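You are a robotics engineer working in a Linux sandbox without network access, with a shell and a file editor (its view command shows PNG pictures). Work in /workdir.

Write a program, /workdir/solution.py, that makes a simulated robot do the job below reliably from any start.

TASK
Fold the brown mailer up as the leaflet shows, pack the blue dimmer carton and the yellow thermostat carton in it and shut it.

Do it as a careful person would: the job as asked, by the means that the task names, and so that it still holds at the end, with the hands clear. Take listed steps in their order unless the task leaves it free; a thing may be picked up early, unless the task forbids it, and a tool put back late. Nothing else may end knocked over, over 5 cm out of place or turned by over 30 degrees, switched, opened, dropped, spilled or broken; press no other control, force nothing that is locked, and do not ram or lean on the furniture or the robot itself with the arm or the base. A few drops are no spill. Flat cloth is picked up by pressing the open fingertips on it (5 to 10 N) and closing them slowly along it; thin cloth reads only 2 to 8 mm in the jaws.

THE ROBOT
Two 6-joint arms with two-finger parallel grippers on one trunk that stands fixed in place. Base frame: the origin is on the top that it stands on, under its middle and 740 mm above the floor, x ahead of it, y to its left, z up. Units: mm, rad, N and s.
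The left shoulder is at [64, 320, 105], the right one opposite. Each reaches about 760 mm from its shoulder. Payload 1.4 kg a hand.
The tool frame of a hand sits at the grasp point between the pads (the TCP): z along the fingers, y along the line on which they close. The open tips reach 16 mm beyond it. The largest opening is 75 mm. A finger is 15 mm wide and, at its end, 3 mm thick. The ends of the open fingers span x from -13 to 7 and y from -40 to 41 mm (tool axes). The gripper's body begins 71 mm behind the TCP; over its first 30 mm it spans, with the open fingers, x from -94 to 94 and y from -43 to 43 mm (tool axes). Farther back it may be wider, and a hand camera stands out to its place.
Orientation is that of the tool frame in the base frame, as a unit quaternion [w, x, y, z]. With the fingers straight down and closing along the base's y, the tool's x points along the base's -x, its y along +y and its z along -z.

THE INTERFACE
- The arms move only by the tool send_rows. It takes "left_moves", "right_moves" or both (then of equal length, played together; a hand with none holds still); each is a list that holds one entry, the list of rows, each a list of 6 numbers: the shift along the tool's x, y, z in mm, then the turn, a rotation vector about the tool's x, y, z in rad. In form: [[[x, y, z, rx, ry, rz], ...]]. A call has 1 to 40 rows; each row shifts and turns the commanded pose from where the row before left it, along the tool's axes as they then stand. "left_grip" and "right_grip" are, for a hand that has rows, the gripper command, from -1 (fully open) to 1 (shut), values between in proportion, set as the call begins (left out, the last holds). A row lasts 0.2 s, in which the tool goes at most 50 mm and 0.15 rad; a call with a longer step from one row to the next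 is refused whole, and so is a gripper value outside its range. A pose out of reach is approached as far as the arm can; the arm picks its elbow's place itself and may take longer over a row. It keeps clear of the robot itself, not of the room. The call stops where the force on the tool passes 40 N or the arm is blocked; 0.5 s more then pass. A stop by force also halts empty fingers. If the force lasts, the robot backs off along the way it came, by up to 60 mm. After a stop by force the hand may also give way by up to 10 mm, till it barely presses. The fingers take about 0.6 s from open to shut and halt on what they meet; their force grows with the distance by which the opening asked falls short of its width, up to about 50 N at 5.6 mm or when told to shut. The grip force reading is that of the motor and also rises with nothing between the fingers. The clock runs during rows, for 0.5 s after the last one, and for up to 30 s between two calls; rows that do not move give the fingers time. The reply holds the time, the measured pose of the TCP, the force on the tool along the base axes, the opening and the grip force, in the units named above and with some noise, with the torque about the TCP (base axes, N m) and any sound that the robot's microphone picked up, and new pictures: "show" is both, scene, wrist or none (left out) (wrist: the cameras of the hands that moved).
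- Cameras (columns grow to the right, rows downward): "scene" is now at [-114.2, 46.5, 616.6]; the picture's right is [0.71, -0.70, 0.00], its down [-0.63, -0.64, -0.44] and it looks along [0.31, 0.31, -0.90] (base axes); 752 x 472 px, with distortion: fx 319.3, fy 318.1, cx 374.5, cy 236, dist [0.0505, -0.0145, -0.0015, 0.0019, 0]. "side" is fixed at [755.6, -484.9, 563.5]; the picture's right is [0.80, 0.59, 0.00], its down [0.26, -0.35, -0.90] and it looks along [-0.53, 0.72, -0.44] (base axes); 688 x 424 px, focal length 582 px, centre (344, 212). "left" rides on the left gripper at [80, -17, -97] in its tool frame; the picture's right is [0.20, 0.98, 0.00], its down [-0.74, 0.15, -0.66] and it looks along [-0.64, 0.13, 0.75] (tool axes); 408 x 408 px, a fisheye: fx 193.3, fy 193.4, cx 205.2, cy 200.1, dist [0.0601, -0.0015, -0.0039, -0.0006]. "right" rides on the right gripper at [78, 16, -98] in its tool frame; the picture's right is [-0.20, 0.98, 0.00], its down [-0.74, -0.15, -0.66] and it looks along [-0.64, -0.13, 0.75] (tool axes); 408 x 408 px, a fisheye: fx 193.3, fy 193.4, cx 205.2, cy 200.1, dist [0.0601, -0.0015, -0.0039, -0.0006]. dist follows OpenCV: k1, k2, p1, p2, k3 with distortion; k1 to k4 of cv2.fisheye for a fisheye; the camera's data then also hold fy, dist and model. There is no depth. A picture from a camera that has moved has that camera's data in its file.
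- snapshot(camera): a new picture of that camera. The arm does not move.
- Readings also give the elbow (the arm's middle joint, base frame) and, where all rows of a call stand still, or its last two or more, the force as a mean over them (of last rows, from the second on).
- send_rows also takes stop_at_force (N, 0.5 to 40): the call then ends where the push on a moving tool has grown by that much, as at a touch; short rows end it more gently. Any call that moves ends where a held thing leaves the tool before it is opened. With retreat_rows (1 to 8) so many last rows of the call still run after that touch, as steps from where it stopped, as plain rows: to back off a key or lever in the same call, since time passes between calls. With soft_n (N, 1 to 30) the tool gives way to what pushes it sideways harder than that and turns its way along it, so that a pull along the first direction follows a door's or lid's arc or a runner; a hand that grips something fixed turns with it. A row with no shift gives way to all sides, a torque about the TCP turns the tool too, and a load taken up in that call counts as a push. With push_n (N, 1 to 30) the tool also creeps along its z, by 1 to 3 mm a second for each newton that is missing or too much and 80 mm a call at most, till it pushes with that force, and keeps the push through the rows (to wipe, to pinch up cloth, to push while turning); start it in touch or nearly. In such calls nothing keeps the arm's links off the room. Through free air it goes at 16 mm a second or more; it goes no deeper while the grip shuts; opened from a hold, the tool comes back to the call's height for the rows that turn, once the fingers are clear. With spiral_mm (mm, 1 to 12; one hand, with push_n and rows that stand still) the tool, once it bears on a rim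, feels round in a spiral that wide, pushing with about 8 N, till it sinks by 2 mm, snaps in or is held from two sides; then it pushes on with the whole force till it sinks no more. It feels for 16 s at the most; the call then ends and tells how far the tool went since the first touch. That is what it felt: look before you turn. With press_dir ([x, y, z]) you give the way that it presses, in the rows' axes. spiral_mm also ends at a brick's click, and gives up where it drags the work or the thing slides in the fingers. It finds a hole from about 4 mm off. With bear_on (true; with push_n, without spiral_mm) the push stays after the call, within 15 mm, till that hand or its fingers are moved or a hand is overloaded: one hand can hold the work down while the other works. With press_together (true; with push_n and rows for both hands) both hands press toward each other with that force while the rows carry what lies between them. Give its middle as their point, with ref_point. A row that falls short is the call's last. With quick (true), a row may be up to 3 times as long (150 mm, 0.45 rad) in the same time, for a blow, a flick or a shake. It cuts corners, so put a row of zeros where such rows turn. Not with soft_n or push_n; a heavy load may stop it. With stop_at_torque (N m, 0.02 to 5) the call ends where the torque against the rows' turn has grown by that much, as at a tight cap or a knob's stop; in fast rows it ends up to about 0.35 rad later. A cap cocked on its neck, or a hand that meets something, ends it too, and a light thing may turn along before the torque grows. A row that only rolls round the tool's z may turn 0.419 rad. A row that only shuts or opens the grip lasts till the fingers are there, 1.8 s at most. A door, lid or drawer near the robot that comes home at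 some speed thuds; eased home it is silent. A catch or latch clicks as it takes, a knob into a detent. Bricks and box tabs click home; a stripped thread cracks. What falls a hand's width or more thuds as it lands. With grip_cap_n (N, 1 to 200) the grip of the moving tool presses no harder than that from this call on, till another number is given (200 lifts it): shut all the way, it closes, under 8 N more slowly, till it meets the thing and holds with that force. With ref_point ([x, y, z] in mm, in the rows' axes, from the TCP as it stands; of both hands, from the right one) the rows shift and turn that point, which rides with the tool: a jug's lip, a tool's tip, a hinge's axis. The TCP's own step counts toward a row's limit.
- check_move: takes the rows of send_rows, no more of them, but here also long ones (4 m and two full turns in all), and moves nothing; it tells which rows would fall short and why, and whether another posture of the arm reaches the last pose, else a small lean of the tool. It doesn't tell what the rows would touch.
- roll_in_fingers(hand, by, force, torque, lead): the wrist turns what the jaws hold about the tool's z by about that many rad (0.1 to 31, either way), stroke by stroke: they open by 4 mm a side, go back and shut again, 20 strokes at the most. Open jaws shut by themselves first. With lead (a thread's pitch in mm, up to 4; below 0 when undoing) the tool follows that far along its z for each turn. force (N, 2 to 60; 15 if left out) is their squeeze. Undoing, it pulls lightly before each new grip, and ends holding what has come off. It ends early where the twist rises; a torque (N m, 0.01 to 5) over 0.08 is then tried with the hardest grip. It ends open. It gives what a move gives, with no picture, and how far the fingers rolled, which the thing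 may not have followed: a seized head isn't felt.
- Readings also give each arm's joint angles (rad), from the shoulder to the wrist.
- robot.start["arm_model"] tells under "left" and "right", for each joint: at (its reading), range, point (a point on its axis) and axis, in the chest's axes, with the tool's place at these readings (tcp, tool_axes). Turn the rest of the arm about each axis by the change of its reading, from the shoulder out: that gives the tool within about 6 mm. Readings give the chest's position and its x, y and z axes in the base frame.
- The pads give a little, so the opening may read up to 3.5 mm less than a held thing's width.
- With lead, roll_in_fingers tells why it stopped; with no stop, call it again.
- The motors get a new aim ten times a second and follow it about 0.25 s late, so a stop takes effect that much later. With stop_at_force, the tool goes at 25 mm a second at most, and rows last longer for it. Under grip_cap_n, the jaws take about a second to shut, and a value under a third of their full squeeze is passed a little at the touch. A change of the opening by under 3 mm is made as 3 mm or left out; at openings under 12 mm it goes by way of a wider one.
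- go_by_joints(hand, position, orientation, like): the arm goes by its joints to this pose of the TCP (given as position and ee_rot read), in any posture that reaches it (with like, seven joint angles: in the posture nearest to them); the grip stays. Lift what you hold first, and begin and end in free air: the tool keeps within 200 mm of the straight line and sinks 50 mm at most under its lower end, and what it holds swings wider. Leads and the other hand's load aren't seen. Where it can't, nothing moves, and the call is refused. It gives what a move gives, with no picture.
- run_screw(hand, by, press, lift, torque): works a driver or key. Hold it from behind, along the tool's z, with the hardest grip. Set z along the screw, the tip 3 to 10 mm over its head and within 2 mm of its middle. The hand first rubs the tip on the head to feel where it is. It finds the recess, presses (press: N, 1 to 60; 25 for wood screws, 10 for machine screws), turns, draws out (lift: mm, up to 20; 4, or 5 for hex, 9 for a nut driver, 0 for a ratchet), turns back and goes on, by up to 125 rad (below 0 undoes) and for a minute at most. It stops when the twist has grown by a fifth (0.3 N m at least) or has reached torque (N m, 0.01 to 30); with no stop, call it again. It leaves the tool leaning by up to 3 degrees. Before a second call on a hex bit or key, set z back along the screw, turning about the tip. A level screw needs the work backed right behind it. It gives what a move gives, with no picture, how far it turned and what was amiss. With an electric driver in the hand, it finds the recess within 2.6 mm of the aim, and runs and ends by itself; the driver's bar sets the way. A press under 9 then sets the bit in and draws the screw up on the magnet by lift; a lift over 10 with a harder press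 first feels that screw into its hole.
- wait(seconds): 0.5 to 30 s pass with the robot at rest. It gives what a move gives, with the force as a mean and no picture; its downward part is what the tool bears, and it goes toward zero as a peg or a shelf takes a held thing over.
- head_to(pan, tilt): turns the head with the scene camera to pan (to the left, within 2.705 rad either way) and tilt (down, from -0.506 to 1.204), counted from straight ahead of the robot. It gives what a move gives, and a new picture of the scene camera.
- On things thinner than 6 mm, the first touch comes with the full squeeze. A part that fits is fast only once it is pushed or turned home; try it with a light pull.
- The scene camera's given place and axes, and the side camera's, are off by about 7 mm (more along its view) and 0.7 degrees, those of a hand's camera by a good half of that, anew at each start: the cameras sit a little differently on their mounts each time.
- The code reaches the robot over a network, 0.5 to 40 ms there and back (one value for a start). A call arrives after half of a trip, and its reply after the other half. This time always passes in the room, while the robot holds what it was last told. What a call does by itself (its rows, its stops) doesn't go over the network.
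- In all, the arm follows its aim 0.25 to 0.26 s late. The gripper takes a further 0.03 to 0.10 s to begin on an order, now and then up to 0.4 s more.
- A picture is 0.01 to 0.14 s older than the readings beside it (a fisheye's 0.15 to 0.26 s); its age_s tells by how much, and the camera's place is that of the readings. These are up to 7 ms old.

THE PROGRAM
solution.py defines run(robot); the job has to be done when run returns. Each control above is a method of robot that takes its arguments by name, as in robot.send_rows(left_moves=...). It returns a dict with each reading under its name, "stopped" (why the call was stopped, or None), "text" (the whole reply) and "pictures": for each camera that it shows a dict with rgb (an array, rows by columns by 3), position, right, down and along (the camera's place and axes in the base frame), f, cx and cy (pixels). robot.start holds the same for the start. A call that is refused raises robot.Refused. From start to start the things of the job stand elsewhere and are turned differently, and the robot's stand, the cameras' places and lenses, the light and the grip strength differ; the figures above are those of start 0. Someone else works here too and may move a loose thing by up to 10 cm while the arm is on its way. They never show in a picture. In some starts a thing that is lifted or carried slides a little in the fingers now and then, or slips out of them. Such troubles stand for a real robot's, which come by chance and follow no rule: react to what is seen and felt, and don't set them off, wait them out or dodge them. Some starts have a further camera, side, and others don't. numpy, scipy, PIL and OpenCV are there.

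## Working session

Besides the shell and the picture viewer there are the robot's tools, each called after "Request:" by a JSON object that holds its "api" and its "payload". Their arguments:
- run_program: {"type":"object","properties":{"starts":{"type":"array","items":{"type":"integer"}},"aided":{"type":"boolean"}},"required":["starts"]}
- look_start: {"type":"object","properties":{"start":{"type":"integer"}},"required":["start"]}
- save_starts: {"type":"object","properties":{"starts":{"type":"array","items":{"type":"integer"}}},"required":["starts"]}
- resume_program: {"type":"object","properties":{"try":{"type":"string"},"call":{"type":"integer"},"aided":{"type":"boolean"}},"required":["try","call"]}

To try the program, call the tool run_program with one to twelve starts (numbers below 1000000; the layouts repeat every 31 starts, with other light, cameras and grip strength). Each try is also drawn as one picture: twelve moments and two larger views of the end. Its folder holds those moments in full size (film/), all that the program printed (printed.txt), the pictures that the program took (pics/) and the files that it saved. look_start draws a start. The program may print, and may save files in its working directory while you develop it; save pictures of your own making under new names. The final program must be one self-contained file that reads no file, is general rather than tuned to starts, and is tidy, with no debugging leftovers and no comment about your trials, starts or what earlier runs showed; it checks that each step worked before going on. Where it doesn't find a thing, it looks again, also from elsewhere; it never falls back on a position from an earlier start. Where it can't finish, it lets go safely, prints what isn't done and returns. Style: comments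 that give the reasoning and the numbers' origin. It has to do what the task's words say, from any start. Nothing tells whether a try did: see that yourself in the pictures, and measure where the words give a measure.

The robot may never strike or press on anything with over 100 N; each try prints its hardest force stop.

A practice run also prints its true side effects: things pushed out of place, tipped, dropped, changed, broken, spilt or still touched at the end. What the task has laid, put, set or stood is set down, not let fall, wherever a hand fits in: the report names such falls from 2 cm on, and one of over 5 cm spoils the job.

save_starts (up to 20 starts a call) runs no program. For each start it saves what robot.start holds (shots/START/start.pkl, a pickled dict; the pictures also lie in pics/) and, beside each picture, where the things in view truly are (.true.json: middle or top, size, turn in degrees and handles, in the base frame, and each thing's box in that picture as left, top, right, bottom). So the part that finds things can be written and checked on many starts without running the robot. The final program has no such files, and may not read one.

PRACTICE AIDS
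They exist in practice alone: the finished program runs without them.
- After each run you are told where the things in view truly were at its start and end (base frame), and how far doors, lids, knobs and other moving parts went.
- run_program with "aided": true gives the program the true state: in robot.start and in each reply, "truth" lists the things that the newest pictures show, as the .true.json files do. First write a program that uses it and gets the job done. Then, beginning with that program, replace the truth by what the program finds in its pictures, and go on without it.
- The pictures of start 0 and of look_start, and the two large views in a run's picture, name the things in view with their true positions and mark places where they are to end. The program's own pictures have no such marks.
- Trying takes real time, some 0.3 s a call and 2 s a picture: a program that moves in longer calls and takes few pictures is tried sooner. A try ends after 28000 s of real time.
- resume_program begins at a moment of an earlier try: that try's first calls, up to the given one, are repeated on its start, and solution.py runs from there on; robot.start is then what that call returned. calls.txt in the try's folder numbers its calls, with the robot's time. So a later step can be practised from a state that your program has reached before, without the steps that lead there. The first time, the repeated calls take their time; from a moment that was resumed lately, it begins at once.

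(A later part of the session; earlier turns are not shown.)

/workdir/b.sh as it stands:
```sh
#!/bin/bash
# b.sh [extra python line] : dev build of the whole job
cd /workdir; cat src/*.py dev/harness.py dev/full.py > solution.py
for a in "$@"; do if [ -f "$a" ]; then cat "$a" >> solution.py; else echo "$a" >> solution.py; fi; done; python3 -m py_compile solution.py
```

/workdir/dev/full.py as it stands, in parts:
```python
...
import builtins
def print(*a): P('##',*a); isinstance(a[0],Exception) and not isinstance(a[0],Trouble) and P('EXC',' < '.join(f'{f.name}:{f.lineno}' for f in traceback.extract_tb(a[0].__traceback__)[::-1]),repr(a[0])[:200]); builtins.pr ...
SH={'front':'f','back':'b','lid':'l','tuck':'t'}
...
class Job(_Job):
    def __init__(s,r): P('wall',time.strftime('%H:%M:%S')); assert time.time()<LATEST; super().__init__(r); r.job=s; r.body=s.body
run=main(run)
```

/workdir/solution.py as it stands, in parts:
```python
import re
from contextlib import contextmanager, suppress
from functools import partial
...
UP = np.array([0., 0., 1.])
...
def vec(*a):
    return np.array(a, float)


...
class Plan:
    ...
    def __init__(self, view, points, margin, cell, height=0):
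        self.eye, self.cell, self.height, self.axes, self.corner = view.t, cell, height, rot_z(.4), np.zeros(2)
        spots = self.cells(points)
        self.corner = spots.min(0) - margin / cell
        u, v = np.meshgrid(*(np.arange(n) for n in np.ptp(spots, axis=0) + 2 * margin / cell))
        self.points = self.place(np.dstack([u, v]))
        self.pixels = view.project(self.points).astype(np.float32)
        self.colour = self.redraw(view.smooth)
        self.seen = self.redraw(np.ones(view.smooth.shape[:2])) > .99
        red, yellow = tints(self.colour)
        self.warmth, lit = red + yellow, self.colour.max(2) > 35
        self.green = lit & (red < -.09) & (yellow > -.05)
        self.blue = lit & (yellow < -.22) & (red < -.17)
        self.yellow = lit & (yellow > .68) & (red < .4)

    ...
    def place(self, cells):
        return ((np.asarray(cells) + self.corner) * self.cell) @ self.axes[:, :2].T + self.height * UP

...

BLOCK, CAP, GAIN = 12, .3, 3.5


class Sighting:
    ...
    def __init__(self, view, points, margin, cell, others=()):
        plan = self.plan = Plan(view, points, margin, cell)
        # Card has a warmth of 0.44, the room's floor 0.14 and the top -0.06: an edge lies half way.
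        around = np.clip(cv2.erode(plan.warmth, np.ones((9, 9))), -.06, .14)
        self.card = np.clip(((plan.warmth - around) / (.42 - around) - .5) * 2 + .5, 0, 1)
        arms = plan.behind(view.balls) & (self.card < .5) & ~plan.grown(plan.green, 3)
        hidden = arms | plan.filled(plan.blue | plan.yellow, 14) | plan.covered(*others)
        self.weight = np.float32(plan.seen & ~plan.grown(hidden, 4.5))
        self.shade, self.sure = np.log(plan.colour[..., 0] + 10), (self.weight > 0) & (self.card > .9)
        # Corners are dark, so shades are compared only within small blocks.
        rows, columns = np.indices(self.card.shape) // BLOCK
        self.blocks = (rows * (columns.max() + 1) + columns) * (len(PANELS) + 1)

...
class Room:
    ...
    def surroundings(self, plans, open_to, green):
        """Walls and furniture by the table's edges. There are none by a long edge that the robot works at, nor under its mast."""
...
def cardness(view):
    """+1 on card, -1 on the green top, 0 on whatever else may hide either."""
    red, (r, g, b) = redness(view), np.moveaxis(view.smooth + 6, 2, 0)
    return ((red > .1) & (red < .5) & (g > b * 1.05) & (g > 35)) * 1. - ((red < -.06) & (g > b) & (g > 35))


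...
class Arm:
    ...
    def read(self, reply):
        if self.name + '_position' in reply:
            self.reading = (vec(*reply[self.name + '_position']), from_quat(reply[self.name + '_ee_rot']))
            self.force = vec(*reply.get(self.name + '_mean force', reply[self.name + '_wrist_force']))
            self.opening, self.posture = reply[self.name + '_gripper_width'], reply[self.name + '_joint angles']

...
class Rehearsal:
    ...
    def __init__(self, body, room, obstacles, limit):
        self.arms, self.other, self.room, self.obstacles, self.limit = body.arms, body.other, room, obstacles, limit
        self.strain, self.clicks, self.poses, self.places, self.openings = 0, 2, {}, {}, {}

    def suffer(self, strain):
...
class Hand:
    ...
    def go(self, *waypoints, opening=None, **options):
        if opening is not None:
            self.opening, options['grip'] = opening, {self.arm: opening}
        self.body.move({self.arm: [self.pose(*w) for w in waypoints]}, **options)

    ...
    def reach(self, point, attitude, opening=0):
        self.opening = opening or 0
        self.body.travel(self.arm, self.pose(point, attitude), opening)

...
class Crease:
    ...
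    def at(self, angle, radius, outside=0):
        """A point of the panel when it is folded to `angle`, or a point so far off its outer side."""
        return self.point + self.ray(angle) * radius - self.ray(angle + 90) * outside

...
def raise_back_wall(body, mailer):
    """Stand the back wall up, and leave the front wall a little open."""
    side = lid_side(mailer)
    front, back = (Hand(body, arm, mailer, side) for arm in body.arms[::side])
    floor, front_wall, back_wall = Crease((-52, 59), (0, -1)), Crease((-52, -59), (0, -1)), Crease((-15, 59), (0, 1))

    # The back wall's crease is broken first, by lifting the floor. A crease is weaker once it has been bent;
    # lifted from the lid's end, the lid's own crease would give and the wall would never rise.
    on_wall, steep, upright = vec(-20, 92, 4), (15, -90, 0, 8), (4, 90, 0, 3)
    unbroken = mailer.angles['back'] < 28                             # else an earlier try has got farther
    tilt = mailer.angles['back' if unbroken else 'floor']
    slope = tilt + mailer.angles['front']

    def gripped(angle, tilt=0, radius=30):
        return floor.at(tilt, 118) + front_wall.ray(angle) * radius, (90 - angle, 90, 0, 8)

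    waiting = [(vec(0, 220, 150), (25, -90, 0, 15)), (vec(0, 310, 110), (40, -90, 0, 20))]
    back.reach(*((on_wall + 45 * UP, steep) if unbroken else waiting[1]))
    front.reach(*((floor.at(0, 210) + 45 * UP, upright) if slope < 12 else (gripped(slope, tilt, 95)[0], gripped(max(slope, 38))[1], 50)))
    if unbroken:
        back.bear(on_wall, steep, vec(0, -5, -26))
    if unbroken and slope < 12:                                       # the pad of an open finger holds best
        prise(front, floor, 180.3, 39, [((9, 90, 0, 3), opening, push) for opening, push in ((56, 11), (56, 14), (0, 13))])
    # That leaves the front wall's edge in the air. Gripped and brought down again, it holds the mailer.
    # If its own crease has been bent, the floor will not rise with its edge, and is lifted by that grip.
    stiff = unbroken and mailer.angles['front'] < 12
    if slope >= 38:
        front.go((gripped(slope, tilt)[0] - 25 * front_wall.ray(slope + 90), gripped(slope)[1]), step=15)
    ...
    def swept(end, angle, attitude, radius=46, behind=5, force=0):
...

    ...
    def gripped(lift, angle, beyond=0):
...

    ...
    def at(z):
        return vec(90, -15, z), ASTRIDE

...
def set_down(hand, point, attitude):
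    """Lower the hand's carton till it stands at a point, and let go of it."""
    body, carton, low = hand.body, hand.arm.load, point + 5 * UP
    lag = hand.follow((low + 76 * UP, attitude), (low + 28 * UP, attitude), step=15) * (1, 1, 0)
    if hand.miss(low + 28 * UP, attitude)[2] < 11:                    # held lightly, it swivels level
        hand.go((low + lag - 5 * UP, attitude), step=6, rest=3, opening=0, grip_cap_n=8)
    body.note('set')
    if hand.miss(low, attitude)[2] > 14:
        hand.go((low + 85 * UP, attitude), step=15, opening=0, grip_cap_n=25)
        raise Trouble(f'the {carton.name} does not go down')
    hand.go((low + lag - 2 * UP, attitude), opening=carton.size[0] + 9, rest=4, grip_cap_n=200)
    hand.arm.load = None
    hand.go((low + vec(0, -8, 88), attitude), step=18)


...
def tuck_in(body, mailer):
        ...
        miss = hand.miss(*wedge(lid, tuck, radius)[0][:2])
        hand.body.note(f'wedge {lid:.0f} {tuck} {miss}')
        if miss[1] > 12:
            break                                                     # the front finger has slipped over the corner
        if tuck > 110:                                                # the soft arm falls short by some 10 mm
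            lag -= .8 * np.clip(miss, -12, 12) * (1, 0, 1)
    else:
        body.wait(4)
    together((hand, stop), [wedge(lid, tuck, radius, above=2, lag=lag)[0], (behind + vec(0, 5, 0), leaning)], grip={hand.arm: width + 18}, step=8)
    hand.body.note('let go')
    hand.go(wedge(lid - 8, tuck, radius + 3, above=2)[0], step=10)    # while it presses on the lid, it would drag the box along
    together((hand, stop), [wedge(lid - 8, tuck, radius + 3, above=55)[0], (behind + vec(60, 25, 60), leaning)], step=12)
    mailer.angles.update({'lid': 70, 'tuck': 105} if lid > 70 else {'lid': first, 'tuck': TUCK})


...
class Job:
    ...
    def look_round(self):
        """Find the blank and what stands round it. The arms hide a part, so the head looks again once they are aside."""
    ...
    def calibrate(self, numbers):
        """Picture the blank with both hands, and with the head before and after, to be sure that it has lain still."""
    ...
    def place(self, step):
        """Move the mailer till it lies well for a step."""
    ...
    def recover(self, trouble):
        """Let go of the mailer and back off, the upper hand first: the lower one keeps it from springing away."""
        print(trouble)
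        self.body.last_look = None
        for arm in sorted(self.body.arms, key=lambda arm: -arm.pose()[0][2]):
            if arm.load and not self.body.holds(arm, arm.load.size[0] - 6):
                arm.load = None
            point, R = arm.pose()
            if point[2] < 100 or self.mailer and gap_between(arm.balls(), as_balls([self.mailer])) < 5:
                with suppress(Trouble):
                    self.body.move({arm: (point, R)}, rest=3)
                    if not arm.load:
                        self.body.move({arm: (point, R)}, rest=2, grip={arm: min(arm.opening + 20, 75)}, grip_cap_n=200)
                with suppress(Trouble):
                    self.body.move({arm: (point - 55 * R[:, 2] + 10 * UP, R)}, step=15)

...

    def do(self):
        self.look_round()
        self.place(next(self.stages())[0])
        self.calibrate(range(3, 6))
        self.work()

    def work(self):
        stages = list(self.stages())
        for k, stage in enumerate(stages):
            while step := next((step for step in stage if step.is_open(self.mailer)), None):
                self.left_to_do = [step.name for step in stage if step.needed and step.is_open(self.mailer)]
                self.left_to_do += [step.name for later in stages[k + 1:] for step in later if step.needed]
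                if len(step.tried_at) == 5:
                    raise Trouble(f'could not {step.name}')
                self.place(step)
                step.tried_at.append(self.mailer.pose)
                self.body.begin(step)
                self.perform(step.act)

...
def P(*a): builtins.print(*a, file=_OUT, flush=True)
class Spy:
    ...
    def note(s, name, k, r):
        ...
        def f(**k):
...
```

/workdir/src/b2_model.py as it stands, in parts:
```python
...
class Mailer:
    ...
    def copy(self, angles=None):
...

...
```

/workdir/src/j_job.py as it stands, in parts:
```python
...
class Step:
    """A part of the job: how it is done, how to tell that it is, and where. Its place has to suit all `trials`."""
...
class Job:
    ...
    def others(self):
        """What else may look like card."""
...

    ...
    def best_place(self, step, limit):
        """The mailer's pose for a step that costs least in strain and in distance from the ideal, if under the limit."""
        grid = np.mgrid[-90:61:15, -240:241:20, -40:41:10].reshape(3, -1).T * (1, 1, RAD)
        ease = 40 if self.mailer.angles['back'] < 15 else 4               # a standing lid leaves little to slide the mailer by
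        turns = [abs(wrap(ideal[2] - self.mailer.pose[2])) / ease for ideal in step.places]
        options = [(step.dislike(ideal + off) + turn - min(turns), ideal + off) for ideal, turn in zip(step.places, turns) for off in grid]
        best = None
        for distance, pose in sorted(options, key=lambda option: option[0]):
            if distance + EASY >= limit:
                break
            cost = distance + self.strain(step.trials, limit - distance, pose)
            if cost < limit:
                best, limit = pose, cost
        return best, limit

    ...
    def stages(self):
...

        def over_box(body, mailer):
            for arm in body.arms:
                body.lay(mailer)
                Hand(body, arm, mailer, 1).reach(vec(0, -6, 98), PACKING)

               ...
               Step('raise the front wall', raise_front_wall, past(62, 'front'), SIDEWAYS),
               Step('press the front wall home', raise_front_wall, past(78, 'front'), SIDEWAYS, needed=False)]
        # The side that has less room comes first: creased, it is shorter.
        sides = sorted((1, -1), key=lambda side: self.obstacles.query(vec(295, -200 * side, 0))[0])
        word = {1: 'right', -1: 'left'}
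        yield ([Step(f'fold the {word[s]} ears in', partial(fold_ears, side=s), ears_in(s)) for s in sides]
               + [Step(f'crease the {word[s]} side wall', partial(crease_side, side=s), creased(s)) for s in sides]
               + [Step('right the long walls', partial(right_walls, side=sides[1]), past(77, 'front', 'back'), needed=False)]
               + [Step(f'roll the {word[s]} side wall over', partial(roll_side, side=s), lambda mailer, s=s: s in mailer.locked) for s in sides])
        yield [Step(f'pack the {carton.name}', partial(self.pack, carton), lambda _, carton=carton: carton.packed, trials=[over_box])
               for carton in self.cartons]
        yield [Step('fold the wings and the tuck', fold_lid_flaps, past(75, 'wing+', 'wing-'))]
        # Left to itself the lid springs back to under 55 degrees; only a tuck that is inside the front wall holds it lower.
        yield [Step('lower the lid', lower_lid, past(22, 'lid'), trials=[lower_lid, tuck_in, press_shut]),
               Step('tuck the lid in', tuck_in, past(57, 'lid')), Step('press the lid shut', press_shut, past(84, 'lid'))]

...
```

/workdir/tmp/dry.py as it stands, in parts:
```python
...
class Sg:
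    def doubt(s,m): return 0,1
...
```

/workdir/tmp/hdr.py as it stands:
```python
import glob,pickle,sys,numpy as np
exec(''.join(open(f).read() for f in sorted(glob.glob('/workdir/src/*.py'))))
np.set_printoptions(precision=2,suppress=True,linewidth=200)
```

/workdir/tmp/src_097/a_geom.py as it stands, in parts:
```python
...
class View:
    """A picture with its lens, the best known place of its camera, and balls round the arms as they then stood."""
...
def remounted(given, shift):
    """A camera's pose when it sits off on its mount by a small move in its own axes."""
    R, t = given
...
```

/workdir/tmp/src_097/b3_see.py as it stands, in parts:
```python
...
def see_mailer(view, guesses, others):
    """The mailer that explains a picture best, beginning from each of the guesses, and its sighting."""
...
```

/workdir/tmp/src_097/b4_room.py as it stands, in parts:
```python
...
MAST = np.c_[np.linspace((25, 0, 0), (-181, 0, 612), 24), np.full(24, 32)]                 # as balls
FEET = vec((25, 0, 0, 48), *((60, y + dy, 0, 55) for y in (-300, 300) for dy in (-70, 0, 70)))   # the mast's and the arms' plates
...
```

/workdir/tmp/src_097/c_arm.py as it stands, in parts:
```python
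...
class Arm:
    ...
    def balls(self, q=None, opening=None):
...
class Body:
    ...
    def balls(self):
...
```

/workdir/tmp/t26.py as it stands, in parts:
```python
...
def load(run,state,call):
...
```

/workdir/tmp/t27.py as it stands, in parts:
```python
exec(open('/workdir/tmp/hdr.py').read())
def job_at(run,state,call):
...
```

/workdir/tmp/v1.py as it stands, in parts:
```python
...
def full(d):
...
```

```bash
cd /workdir && cat src/g_side.py
```

```text
# ------------------------------------------------------------------ the double side walls

ASTRIDE = (0, None, -90, 15)                                    # a finger on either side of a side wall


@contextmanager
def floor_held(holder):
    """A hand bears on the floor meanwhile. It leans away, since two upright hands need 175 mm between them."""
    point, leaning = vec(-25, -10, 4), (20, 0, -90, 15)
    holder.reach(point + vec(-10, 0, 85), leaning)
    holder.bear(point, leaning, -25 * UP)
    yield
    holder.go((point, leaning), (point + vec(-10, 0, 85), leaning))


@contextmanager
def walls_drawn(holder):
    """A hand holds both long walls upright meanwhile. At rest they may stand 10 degrees open, and then the ears' corners
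    are too high for the side wall to close over. Both far ears fit in one grip, and stroked down they pull the walls in."""
    across = (0, None, -90, 27)
    holder.reach(vec(-90, 4, 115), across, 20)
    holder.go((vec(-90, 4, 74), across), step=15, rest=0)             # the jaws open only inside the far side's inner wall
    holder.go((vec(-99, 4, 72), across), opening=48, rest=1)
    lag = holder.follow((vec(-99, 4, 50), across), (vec(-96, 4, 22), across), step=15)
    holder.go((vec(-91, 4, 22) + lag, across), opening=0, rest=6, grip_cap_n=6)
    holder.body.note('gripped ears')
    holder.go((vec(-91, 4, 2) + lag, across), step=3, rest=2)
    holder.go((vec(-91, 4, -2) + lag, across), opening=0, rest=4, grip_cap_n=200)
    holder.body.note('drawn')
    yield
    holder.go((vec(-95, 4, 14), across), opening=40, rest=2)
    holder.go((vec(-98, 4, 90), across))


@contextmanager
def wall_held(holder):
    """A hand grips the finished side wall meanwhile, and bears down on it."""
    point, across = vec(-90, -12, 35), (0, None, -90, 32)
    holder.reach(point + 55 * UP, across, 40)
    holder.go((point, across), step=15, rest=0)
    holder.grip(point, across, 'side wall')
    holder.go((point, across, -10 * UP))
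    yield
    holder.go((point, across), opening=30, rest=2)
    holder.go((point + 55 * UP, across))


def fold_ears(body, mailer, side):
    """Sweep both ears of one side round past square, so far that they stay within reach of the outer wall."""
    def swept(end, angle, attitude, radius=46, behind=5, force=0):
        # Near the free end, low at first and then rising: else the push tips the wall, and the ear's corner jams on the side flap.
        ray, ahead = vec(cosd(angle), -end * sind(angle), 0), vec(-sind(angle), -end * cosd(angle), 0)
        return vec(90, end * 65, np.interp(angle, (25, 60), (26, 35))) + radius * ray - behind * ahead, attitude, force * ahead

    # The finger always leans 35 degrees or more away from the ear. Pressing the walls has left the ears bent back by up to 45 degrees.
    angles, forces = (0, 25, 50, 75, 100, 125, 148), (1, 2, 4.5, 3.5, 3, 3, 3)
    front = [(tilt, toward, -90, 0) for tilt, toward in ((48, 125), (49, 135), (50, 150), (50, 167), (48, 178), (47, 178), (47, 178))]
    back = [(50, 180, -90, 0), (50, 179, -91, 0), (49, 170, -98, 0), (48, 157, -106, 0), (46, 143, -114, 0), (44, 128, -115, 0), (44, 118, -115, 0)]
    hand = hand_at(body, mailer, side)
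    hand.reach(vec(175, -40, 65), (38, 130, -90, 0))
    with floor_held(hand.partner()):
        for end, name, attitudes in zip((-1, 1), side_creases(side), (front, back)):
            if mailer.angles[name] < 70:
                first, steep = min(mailer.angles[name], -32), (36, *attitudes[0][1:])
                hand.go((vec(178, 54 * end, 50), steep), swept(end, first, steep, 72, 18), swept(end, first, steep, 46, 20), step=20, rest=0)
                # A finger that lags is drawn toward the crease, where it has less leverage and lags still more.
                hand.follow(*(swept(end, a, attitude, force=force) for a, attitude, force in zip(angles, attitudes, forces)), step=10)
                body.wait(2)
                hand.go(swept(end, 105, attitudes[4]), (vec(125, 8 * end, 52), attitudes[3]), (vec(175, 10, 60), back[0]), step=18, rest=0)
                mailer.angles[name] = 82


def right_walls(body, mailer, side):
    """Push the front and back walls upright again: a crease sticks anywhere within 18 degrees short of its rest."""
    hand, low, ahead = hand_at(body, mailer, side), (50, 180, -90, 0), (40, 130, -90, 0)
    hand.reach(vec(165, 135, 105), low)
    with floor_held(hand.partner()):
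        hand.go((vec(112, 135, 105), low), rest=0)
        hand.go((vec(112, 62, 108), low), step=12)
        body.note('back')
        hand.go((vec(112, 110, 105), low), (vec(170, 110, 115), low), (vec(160, -80, 115), ahead), (vec(85, -110, 60), ahead),
                (vec(75, -100, 48), ahead), rest=0)
        hand.go((vec(75, -60, 50), ahead, vec(0, 2, 0)), step=10)
        body.note('front')
        hand.go((vec(80, -95, 52), ahead), (vec(130, -110, 85), ahead), rest=0)
    mailer.angles.update(back=86, front=86)


def crease_side(body, mailer, side):
    """Break the first of the two creases at the top of a side wall. Its spring, and that of the second crease if that is
    left unbroken, is what later drives the tabs into their slots. So the inner wall is gripped right up to it, and bent up."""
    outer, inner, upright = Crease((93.3, -12), (1, 0)), Crease((161, -12), (1, 0)), (4, 180, -90, 3)

    def gripped(lift, angle, beyond=0):
        return outer.at(lift, 63) + outer.ray(angle) * beyond, (90 - angle, 180, -90, 8)

    hand, slant, names = hand_at(body, mailer, side), (45, 180, -90, 8), side_creases(side)[2:]
    lifted = mailer.angles[names[0]] > 14                             # by an earlier try
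    hand.reach(*((*gripped(30, 42, 100), 66) if lifted else (inner.at(0, 85) + 45 * UP, upright)))
    with floor_held(hand.partner()):
        if not lifted:
            if sum(mailer.angles[name] for name in names) < 12:
                prise(hand, inner, 62, 52, [(upright, 0, 11)] * 3)
            # Lifted this far, the outer wall stays 15 to 32 degrees open, so that a finger can get under it, now and later.
            take_edge(hand, inner, 62, gripped(0, 38)[1], 31, 'inner wall')
            hand.go(gripped(20, 38, 35), gripped(40, 44, 35), gripped(67, 67, 35), step=14, rest=10)
            hand.go(gripped(45, 50, 35), gripped(30, 42, 35), step=14, rest=0)
        # The flap now stands by itself, and the jaws open so wide that they slide in without touching it: it would buckle.
        hand.go(gripped(30, 42, 33), opening=60, rest=2)
        for _ in range(3):
            deep, twisted = gripped(30, 42, -3), gripped(26, 76)
            hand.go(deep, step=10)
            hand.grip(*deep, 'inner wall')
            if hand.miss(*deep) @ outer.ray(42) > 6:                  # the second crease would take the twist
                raise Trouble('the fingers do not get in along the side wall')
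            # The crease gives when the hand is some 15 mm off its aim. A grip that reaches over it by 5 mm lifts the outer wall instead.
            hand.go(twisted, step=10, rest=2)
            body.note('half twisted')
            if hand.miss(*twisted) @ outer.ray(130) < 27:
                break
            hand.go(deep, step=12, rest=0)
            hand.go(deep, opening=60, rest=2)
            outer.point[0] += 6
        else:
            raise Trouble('the side wall does not bend at its top')
        hand.go(gripped(22, 95), (*gripped(5, 116), -5 * UP), step=10, rest=12)
        body.note('twisted')
        hand.go(gripped(25, 85), step=12, rest=0)
        hand.go(gripped(25, 80, 20), opening=35, rest=2)
        hand.go(gripped(25, 75, 85))
        # The ears keep the hand from twisting farther; a push does the rest.
        hand.go((vec(215, -12, 85), slant), (vec(195, -12, 54), slant), opening=0, rest=0)
        hand.go(*((vec(x, -12, z), slant, vec(-push, 0, -down)) for x, z, push, down in ((160, 48, 2, 0), (140, 40, 2, 2), (128, 31, 1, 3))),
                step=8, rest=20)
        body.note('pushed over')
        hand.go((vec(145, -12, 48), slant), (vec(200, -12, 68), slant), step=15)
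    mailer.angles.update(zip(names, (22, 42, 42)))


def raise_outer_wall(hand):
    """Push the outer wall up from below; it falls back half way. Pushed higher up while it lies low, its top crease would give.
    The fingertips keep off the table on their way in, where they would dig in."""
    outer, low = Crease((93.3, -15), (1, 0)), (50, 180, -90, 8)
    hand.go(*((outer.at(0, radius) + z * UP, low) for radius, z in ((92, 14), (78, 6), (55, 6))), step=10, rest=0, opening=0)
    hand.go(*(outer.push(a, 52, low, 4) for a in (30, 50, 70, 85)), step=10, rest=8)
    hand.body.note('outer up')
    hand.go(outer.push(60, 52, low), (outer.at(25, 85), low), step=15, rest=0)


def roll_over(hand):
    """One finger keeps the outer wall upright, and the other rolls the inner wall down over the ears. That finger
    stays within 20 mm of the wall's top at first: there the first of the two creases bears much the greater moment."""
    slant = (45, 180, -90, 12)
    hand.go((vec(172, -15, 26), slant), opening=40, rest=2)
    hand.go(*((vec(x, -15, z), slant, vec(-push, 0, 0)) for x, z, push in ((146, 36, 2), (125, 41, 3), (104, 44, 3), (96, 44, 4))), step=10)
    hand.body.note('up')
    if hand.miss(vec(96, -15, 44), slant)[2] > 15:
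        raise Trouble('the fingers have slipped on to the side wall')
    for opening, x, z, tilt, push, down in ((34, 96, 47, 45, 4, 7), (30, 96, 45, 33, 3, 9), (30, 96, 42, 22, 3, 8), (48, 95, 38, 14, 3, 2),
                                            (38, 95, 26, 8, 3, 3), (31, 96, 18, 3, 0, 5), (26, 96, 13, 0, 0, 6)):
        waypoint = vec(x, -15, z), (tilt, 180, -90, 15)
        hand.go((*waypoint, vec(-push, 0, -down)), opening=opening, step=8, rest=2)
        if hand.miss(*waypoint)[2] > 28:
            raise Trouble('the inner wall does not go down')


def latch(hand):
    """Get the inner wall's two tabs into their slots. They drag on the floor and have to lift the wall by 3 mm, against the
    fingers' friction; only a hard pinch at the very foot does that. A light one, stroked down, then draws them in."""
    def at(z):
        return vec(90, -15, z), ASTRIDE

    for squeeze, push in ((7, 4), (7, 12), (11, 16), (4, 8)):            # the push has to make both pads slide
        for _ in range(3):
            hand.go(at(14), step=15, rest=0)
            hand.go(at(14), opening=0, rest=5, grip_cap_n=200)
            if hand.arm.opening < 12:                 # three layers of card read 9
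                break
            hand.go(at(4), opening=hand.arm.opening + 8, rest=2)
        hand.go(at(14), opening=0, rest=3, grip_cap_n=squeeze)
        hand.go(at(-8), (*at(-8), -push * UP), step=3, rest=2)
        hand.body.note('stroked')
        if hand.body.clicks:
            break
        hand.go(at(14), opening=16, rest=2)
    hand.go(at(12), opening=30, rest=2, grip_cap_n=200)
    hand.go(at(85), rest=0)
    hand.go(at(78), opening=0, rest=2)
    hand.go(at(66), (*at(66), -18 * UP), step=5, rest=2)
    hand.go(at(66), at(90), step=15)


def roll_side(body, mailer, side):
    """Roll a side wall over and latch it. Only the click tells that it is fast: with its tabs on the floor it looks the same."""
    outer, top, inner = side_creases(side)[2:]
    hand = hand_at(body, mailer, side)
    standing = mailer.angles[outer] > 78 and mailer.angles[top] + mailer.angles[inner] > 140
    hand.reach(*((vec(86, -15, 90), ASTRIDE, 50) if standing else (vec(210, -15, 35), (48, 180, -90, 10))))
    with (wall_held if mailer.locked else walls_drawn)(hand.partner()):
        if not standing:
            raise_outer_wall(hand)
            roll_over(hand)
        latch(hand)
    mailer.angles.update({outer: 90, top: 90, inner: 90})
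    if body.clicks:
        body.clicks = 0
        mailer.lock(side)
```

```bash
cd /workdir && python3 - <<'E'
import sys
sys.path.insert(0,'/workdir/tmp'); from ed import *
sub('a_geom','import re\n','''"""Folds the mailer, packs the two cartons in it and shuts it.

The flat blank is found with the head's camera, and is the target on which the cameras and the arms' joints are calibrated.
The mailer is modelled as hinged panels. Each of the leaflet's steps is rehearsed on that model, and the mailer is moved to
where the arms have room for it. Afterwards the model is fitted to a new picture, which tells whether the step has worked
or has to be done again.

Card springs back: a crease comes to rest at about 0.6 of the angle that it was bent to, so folds are taken well past square.
The arms are soft, so a force is made by commanding a pose beyond the contact, and the readings tell how far a hand has got.
Waypoints follow from the sizes of the panels and of the gripper; their forces are what the creases take, with a few newtons
to spare for the joints' friction.

Lengths are in mm and forces in N. Yaws and joint angles are in radians; creases and the hands' attitudes in degrees.
"""

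import re
''')
sub('b3_see',"BLOCK, CAP, GAIN = 12, .3, 3.5\n","""BLOCK = 12                               # cells; corners are dark, so shades are compared only within blocks this wide
CAP = .3                                 # a shade (log) that differs by more is print or a shadow, and counts no further
GAIN = 3.5                               # makes such a shade weigh as much as a cell that is wrongly covered
""")
sub('b3_see',"        # Corners are dark, so shades are compared only within small blocks.\n","")
sub('b3_see',"        self.green = lit &","        # Each limit lies between the tints of that colour and those of card and of the grey surroundings.\n        self.green = lit &")
sub('f_fold',"# else an earlier try has got farther","# else the step is taken up where it was left")
sub('g_side',"> 14                             # by an earlier try","> 14                             # the step is taken up where it was left")
sub('h_pack',"    body, carton, low = hand.body, hand.arm.load, point + 5 * UP","    carton, low = hand.arm.load, point + 5 * UP")
sub('h_pack',"    body.note('set')","    hand.body.note('set')")
sub('j_job',"        print(trouble)\n","        print('Backing off:', trouble)\n")
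sub('j_job',"""                self.place(step)
                step.tried_at.append""","""                if step.tried_at:
                    print('Once more:', step.name)
                self.place(step)
                step.tried_at.append""")
sub('j_job',"""    def do(self):
        self.look_round()
        self.place(next(self.stages())[0])
        self.calibrate(range(3, 6))
        self.work()

    def work(self):
        stages = list(self.stages())
""","""    def do(self):
        self.look_round()
        self.left_to_do = [step.name for stage in self.stages() for step in stage if step.needed]
        self.place(next(self.stages())[0])
        self.calibrate(range(3, 6))                                      # again, now that the blank lies where the hands will work
        self.work()

    def work(self):
        \"\"\"Go through the steps; each is done till the pictures show that it has worked, five times at the most.\"\"\"
        stages = list(self.stages())
""")
s=open('dev/full.py').read()
s=s.replace("isinstance(a[0],Exception) and not isinstance(a[0],Trouble) and P('EXC',' < '.join(f'{f.name}:{f.lineno}' for f in traceback.extract_tb(a[0].__traceback__)[::-1]),repr(a[0])[:200])","isinstance(a[-1],Exception) and not isinstance(a[-1],Trouble) and P('EXC',' < '.join(f'{f.name}:{f.lineno}' for f in traceback.extract_tb(a[-1].__traceback__)[::-1]),repr(a[-1])[:200])")
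open('dev/full.py','w').write(s)
E
cat > fin.py <<'E'
# builds the final solution.py from src/, without the development hooks
import glob,re,ast,collections,sys
s=''.join(open(f).read() for f in sorted(glob.glob('/workdir/src/*.py')))
s=''.join(l for l in s.splitlines(True) if not re.search(r'\.note\(|self\.body\.(seen|surveyed|planned|begin|carton_seen)\(',l))
s=re.sub(r'\n+(# -{60,} )',r'\n\n\n\1',s); s=re.sub(r'\n{4,}','\n\n\n',s).rstrip()+'\n'
t=ast.parse(s); open(sys.argv[1] if sys.argv[1:] else '/workdir/solution.py','w').write(s)
words=collections.Counter(re.findall(r'\w+',re.sub(r'""".*?"""|#[^\n]*','',s,flags=re.S)))
for n in ast.walk(t):
    if isinstance(n,(ast.FunctionDef,ast.ClassDef)) and words[n.name]<2 and n.name not in('run','__init__'): print('unused',n.name)
    if isinstance(n,ast.FunctionDef):
        st={x.id for x in ast.walk(n) if isinstance(x,ast.Name) and isinstance(x.ctx,ast.Store)}|{a.arg for a in n.args.args}
        ld={x.id for x in ast.walk(n) if isinstance(x,ast.Name) and isinstance(x.ctx,ast.Load)}
        if st-ld-{'_','self'}: print('unused in',n.name,st-ld-{'_','self'})
for n in t.body:
    for x in ([y for tg in n.targets for y in ast.walk(tg) if isinstance(y,ast.Name)] if isinstance(n,ast.Assign) else []):
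        if words[x.id]<2: print('unused',x.id)
    if isinstance(n,(ast.Import,ast.ImportFrom)):
        for a in n.names:
            if words[a.asname or a.name]<2: print('unused import',a.name)
print(len(s.splitlines()),'lines; longest',max(map(len,s.splitlines())),'; over 140:',sum(len(l)>140 for l in s.splitlines()))
E
python3 fin.py tmp/final.py; grep -n -i "trial\|\btry\b\|tries\|\bstart\b\|\brun\b\|debug\|truth\|open(" tmp/final.py | grep "#\|\"\"\"\|open(" | cut -c1-170; awk 'length>140{print FILENAME":"FNR": "length}' src/*.py
```

```text
unused in cardness {'r'}
unused in where {'expected'}
unused in touch {'known'}
unused in wait {'seconds'}
unused in holds {'least', 'arm'}
unused in where {'arm'}
2402 lines; longest 148 ; over 140: 6
93:# Link lengths and ranges are those of robot.start["arm_model"]. The wrist axes are such that
150:    """Balls (x, y, z, radius) that wrap the whole arm: fingers, the plate that they run on, motor, camera, links."""
507:        """Try each loose part all over its range. What does not show stays as it is expected to be."""
2010:    """A part of the job: how it is done, how to tell that it is, and where. Its place has to suit all `trials`."""
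2016:    def is_open(self, mailer):
2371:            while step := next((step for step in stage if step.is_open(self.mailer)), None):
2372:                self.left_to_do = [step.name for step in stage if step.needed and step.is_open(self.mailer)]
src/f_fold.py:184: 143
src/g_side.py:60: 148
src/g_side.py:67: 141
src/g_side.py:135: 141
src/i_lid.py:142: 146
src/j_job.py:366: 145
```

```bash
cd /workdir && ./b.sh && cat > tmp/t28.py <<'E'
exec(open('/workdir/tmp/t27.py').read().split("if __name__")[0])
L=pickle.load(open('runs/097_start142/log.pkl','rb'))
for state,call,g in ((488,508,dict(lid=70,tuck=105)),(508,520,dict(lid=53,tuck=71)),(524,541,dict(lid=70,tuck=105)),(541,549,dict(lid=90,tuck=91))):
    j=job_at('097_start142',state,call); S=pickle.load(open(f'runs/097_start142/state{state}.pkl','rb'))
    v=View(L[call]['reply']['pictures']['scene'],np.vstack([j.body.balls(),MAST,FEET])); v.R,v.t=remounted(v.given,S['head'])
    m,s=see_mailer(v,[j.mailer.copy(g)],j.others()); print(call,m.pose,round(m.angles['lid']),round(m.angles['tuck']),s.doubt(m))
E
python3 tmp/t28.py; export OMP_NUM_THREADS=1 OPENBLAS_NUM_THREADS=1; W=1 python3 tmp/dry.py 0 2 3 15 22 12 | grep -v "ideal\|^The mailer\|carry to\|why (0\.[0-5]\|^wall\|stroke from" | uniq -c | cut -c5-150 | tail -60
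```

```text
508 [342.27 -13.91  -1.52] 41 93 (np.float64(0.0037162386356095296), np.float64(0.9020053876085005))
520 [334.25  -1.28  -1.56] 39 73 (np.float64(0.00402082921363127), np.float64(0.8778935185185185))
541 [303.22  11.11  -1.66] 65 103 (np.float64(0.0), np.float64(0.9999377179870453))
549 [303.8   11.29  -1.66] 96 93 (np.float64(0.0), np.float64(0.9999372962126912))
  1    plan raise the back wall: here inf -> [285. -15. 196.] 0.30 cpu19
  1    plan fold the left ears in: here inf -> [295. -80. -90.] 0.50 cpu26
  1    plan fold the right ears in: here inf -> [ 340.    0. -110.] 0.58 cpu28
  1    plan crease the left side wall: here 1.56 -> [355. -60. -90.] 0.51 cpu30
  1    plan crease the right side wall: here 0.51 -> [295.   0. -90.] 0.30 cpu32
  1    plan roll the left side wall over: here 1.39 -> [355.   0. -90.] 0.45 cpu34
  1    plan pack the blue dimmer carton: here 1.52 -> [295.   0. -90.] 0.30 cpu36
  1    plan fold the wings and the tuck: here 0.80 -> [295.  20. -90.] 0.35 cpu38
  1 ## The mailer is folded, packed and shut.
  1 calls 425 t 957.1000000000001 cpu 22 08:57:19
  1 ######## 15
  1    plan raise the back wall: here inf -> [ 285. -135.  176.] 1.44 cpu52
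  1       why (0.95, 'move', 'lean / (12 * RAD))', 'right', 'raise_front_wall', 1570, '[ 170. -163.  -36.]')
  1    plan raise the back wall: here 1.52 cpu64
  1       why (1.03, 'move', '1 - (self.gaps(balls[:', 'left', 'raise_back_wall', 1531, '[337. -45.  -6.]')
  1    plan raise the front wall: here 1.06 -> [ 225. -115.  186.] 0.67 cpu65
  4 ## Backing off: the hands cannot slide the blank
  1    plan fold the left ears in: here inf -> [ 205.  -80. -100.] 0.75 cpu75
  1    plan fold the right ears in: here inf -> [235.  40. -90.] 0.51 cpu79
  1    plan crease the left side wall: here inf -> [ 235. -100.  -90.] 0.59 cpu82
  1    plan crease the right side wall: here inf -> [250. -20. -80.] 0.51 cpu84
  1    plan roll the left side wall over: here 1.50 -> [ 265. -100.  -90.] 0.56 cpu87
  1    plan roll the right side wall over: here 1.33 -> [295. -80. -90.] 0.50 cpu89
  1    plan pack the blue dimmer carton: here 0.50 cpu90
  1    plan pack the yellow thermostat carton: here 0.50 cpu91
  1    plan fold the wings and the tuck: here inf -> [ 325.  -80. -110.] 0.97 cpu102
  1    plan lower the lid: here inf -> [250. -40. -90.] 0.45 cpu104
  1 ## The mailer is folded, packed and shut.
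  1 calls 430 t 989.5999999999997 cpu 66 08:58:27
  1 ######## 22
  1    plan raise the back wall: here inf -> [225.  75.  -6.] 1.45 cpu63
  1       why (1.14, 'move', 'lean / (12 * RAD))', 'left', 'raise_back_wall', 1547, '[239. 303. 206.]')
  1    plan raise the back wall: here 1.58 cpu79
  1       why (1.27, 'move', 'lean / (12 * RAD))', 'left', 'raise_back_wall', 1547, '[237. 306. 206.]')
  1    plan raise the front wall: here 1.23 -> [210. 115.  -6.] 0.70 cpu81
  1    plan fold the right ears in: here inf -> [ 340.  140. -120.] 0.92 cpu90
  1    plan fold the left ears in: here inf -> [355. 220. -90.] 1.32 cpu106
  1       why (0.75, 'move', 'lean / (12 * RAD))', 'left', 'fold_ears', 1666, '[365. 395.  60.]')
  1    plan crease the right side wall: here inf -> [325. 160. -90.] 0.71 cpu108
  1    plan crease the left side wall: here 0.90 -> [295.  60. -90.] 0.45 cpu109
  1    plan roll the right side wall over: here 1.55 -> [340.  80. -90.] 0.54 cpu111
  1    plan roll the left side wall over: here 0.53 cpu113
  1    plan pack the blue dimmer carton: here 0.53 -> [295.  20. -90.] 0.35 cpu113
  1    plan fold the wings and the tuck: here inf -> [325.  60. -80.] 0.60 cpu118
  1    plan lower the lid: here 0.55 cpu120
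  1 ## The mailer is folded, packed and shut.
  1 calls 442 t 974.7999999999994 cpu 69 08:58:41
  1 ######## 12
  1    plan raise the back wall: here inf -> [300. -55. 186.] 0.49 cpu110
  1    plan raise the back wall: here 0.51 cpu113
  1    plan raise the front wall: here 0.51 cpu113
  1    plan fold the left ears in: here inf -> [ 340.  -60. -110.] 0.65 cpu115
  1    plan fold the right ears in: here 0.78 -> [ 355.  -20. -110.] 0.63 cpu116
  1    plan crease the left side wall: here inf -> [ 340. -140.  -90.] 0.67 cpu118
  1    plan crease the right side wall: here 0.67 -> [295. -60. -90.] 0.45 cpu120
  1    plan roll the left side wall over: here 1.52 -> [ 340.  -40. -100.] 0.53 cpu122
  1    plan roll the right side wall over: here 0.53 -> [295. -20. -90.] 0.35 cpu123
  1    plan fold the wings and the tuck: here 1.07 -> [310. -20. -90.] 0.40 cpu126
  1 ## The mailer is folded, packed and shut.
  1 calls 415 t 948.2999999999998 cpu 22 08:58:49
```

```bash
cd /workdir && sed -i 's/`trials`/that is `rehearsed`/; s/\btrials\b/rehearsed/g' src/j_job.py && sed -i 's/step\.trials/step.rehearsed/g' tmp/dry.py dev/*.py && python3 - <<'E'
import sys
sys.path.insert(0,'/workdir/tmp'); from ed import *
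sub('b_flat',"red, (r, g, b) = redness","red, (_, g, b) = redness")
sub('f_fold',"""    front.reach(*((floor.at(0, 210) + 45 * UP, upright) if slope < 12 else (gripped(slope, tilt, 95)[0], gripped(max(slope, 38))[1], 50)))
""","""    if slope < 12:
        front.reach(floor.at(0, 210) + 45 * UP, upright)
    else:
        front.reach(gripped(slope, tilt, 95)[0], gripped(max(slope, 38))[1], 50)
""")
sub('g_side',"""    back = [(50, 180, -90, 0), (50, 179, -91, 0), (49, 170, -98, 0), (48, 157, -106, 0), (46, 143, -114, 0), (44, 128, -115, 0), (44, 118, -115, 0)]
""","""    back = [(50, 180, -90, 0), (50, 179, -91, 0), (49, 170, -98, 0), (48, 157, -106, 0), (46, 143, -114, 0), (44, 128, -115, 0),
            (44, 118, -115, 0)]
""")
sub('g_side',"""                hand.go((vec(178, 54 * end, 50), steep), swept(end, first, steep, 72, 18), swept(end, first, steep, 46, 20), step=20, rest=0)
""","""                hand.go((vec(178, 54 * end, 50), steep), swept(end, first, steep, 72, 18), swept(end, first, steep, 46, 20),
                        step=20, rest=0)
""")
sub('g_side',"""        hand.go(*((vec(x, -12, z), slant, vec(-push, 0, -down)) for x, z, push, down in ((160, 48, 2, 0), (140, 40, 2, 2), (128, 31, 1, 3))),
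                step=8, rest=20)
""","""        hand.go(*((vec(x, -12, z), slant, vec(-push, 0, -down))
                  for x, z, push, down in ((160, 48, 2, 0), (140, 40, 2, 2), (128, 31, 1, 3))), step=8, rest=20)
""")
sub('i_lid',"""(behind + vec(0, 5, 0), leaning)], grip={hand.arm: width + 18}, step=8)""","""(behind + vec(0, 5, 0), leaning)],
             grip={hand.arm: width + 18}, step=8)""")
sub('j_job',"""               + [Step(f'roll the {word[s]} side wall over', partial(roll_side, side=s), lambda mailer, s=s: s in mailer.locked) for s in sides])""","""               + [Step(f'roll the {word[s]} side wall over', partial(roll_side, side=s), locked(s)) for s in sides])""")
sub('j_job',"""        def over_box(body, mailer):""","""        def locked(side):
            return lambda mailer: side in mailer.locked

        def over_box(body, mailer):""")
sub('j_job',"""        self.name, self.act, self.done, self.places, self.rehearsed, self.needed = name, act, done, places, rehearsed or [act], needed
        self.tried_at = []""","""        self.name, self.act, self.done, self.places, self.needed = name, act, done, places, needed
        self.rehearsed, self.tried_at = rehearsed or [act], []""")
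sub('f_fold',"""        self.strain, self.clicks, self.poses, self.places, self.openings = 0, 2, {}, {}, {}
""","""        self.strain, self.poses, self.places, self.openings = 0, {}, {}, {}
        self.clicks = 2                          # in rehearsal the tabs go home at once
""")
E
grep -n "rehearsed" src/j_job.py | cut -c1-160; ./b.sh && export OMP_NUM_THREADS=1 OPENBLAS_NUM_THREADS=1 && W=1 python3 tmp/dry.py 1 4 | grep "##\|EXC\|calls"; cp -r src tmp/src_098; python3 fin.py && python3 -c "import solution" && awk 'length>140' solution.py | wc -l
```

```text
19:    """A part of the job: how it is done, how to tell that it is, and where. Its place has to suit all that is `rehearsed`."""
21:    def __init__(self, name, act, done, places=FACING, rehearsed=None, needed=True):
23:        self.rehearsed, self.tried_at = rehearsed or [act], []
184:            cost = distance + self.strain(step.rehearsed, limit - distance, pose)
243:            return self.strain(step.rehearsed, 1.7) + step.dislike(self.mailer.pose)
370:        yield [Step(f'pack the {carton.name}', partial(self.pack, carton), lambda _, carton=carton: carton.packed, rehearsed=[over_box])
374:        yield [Step('lower the lid', lower_lid, past(22, 'lid'), rehearsed=[lower_lid, tuck_in, press_shut]),
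######## 1
## The mailer is folded, packed and shut.
calls 390 t 876.4000000000001 cpu 18 08:59:32
######## 4
## The mailer is folded, packed and shut.
calls 416 t 940.1999999999996 cpu 23 08:59:38
unused in where {'expected'}
unused in touch {'known'}
unused in wait {'seconds'}
unused in holds {'arm', 'least'}
unused in where {'arm'}
2412 lines; longest 143 ; over 140: 1
1
```

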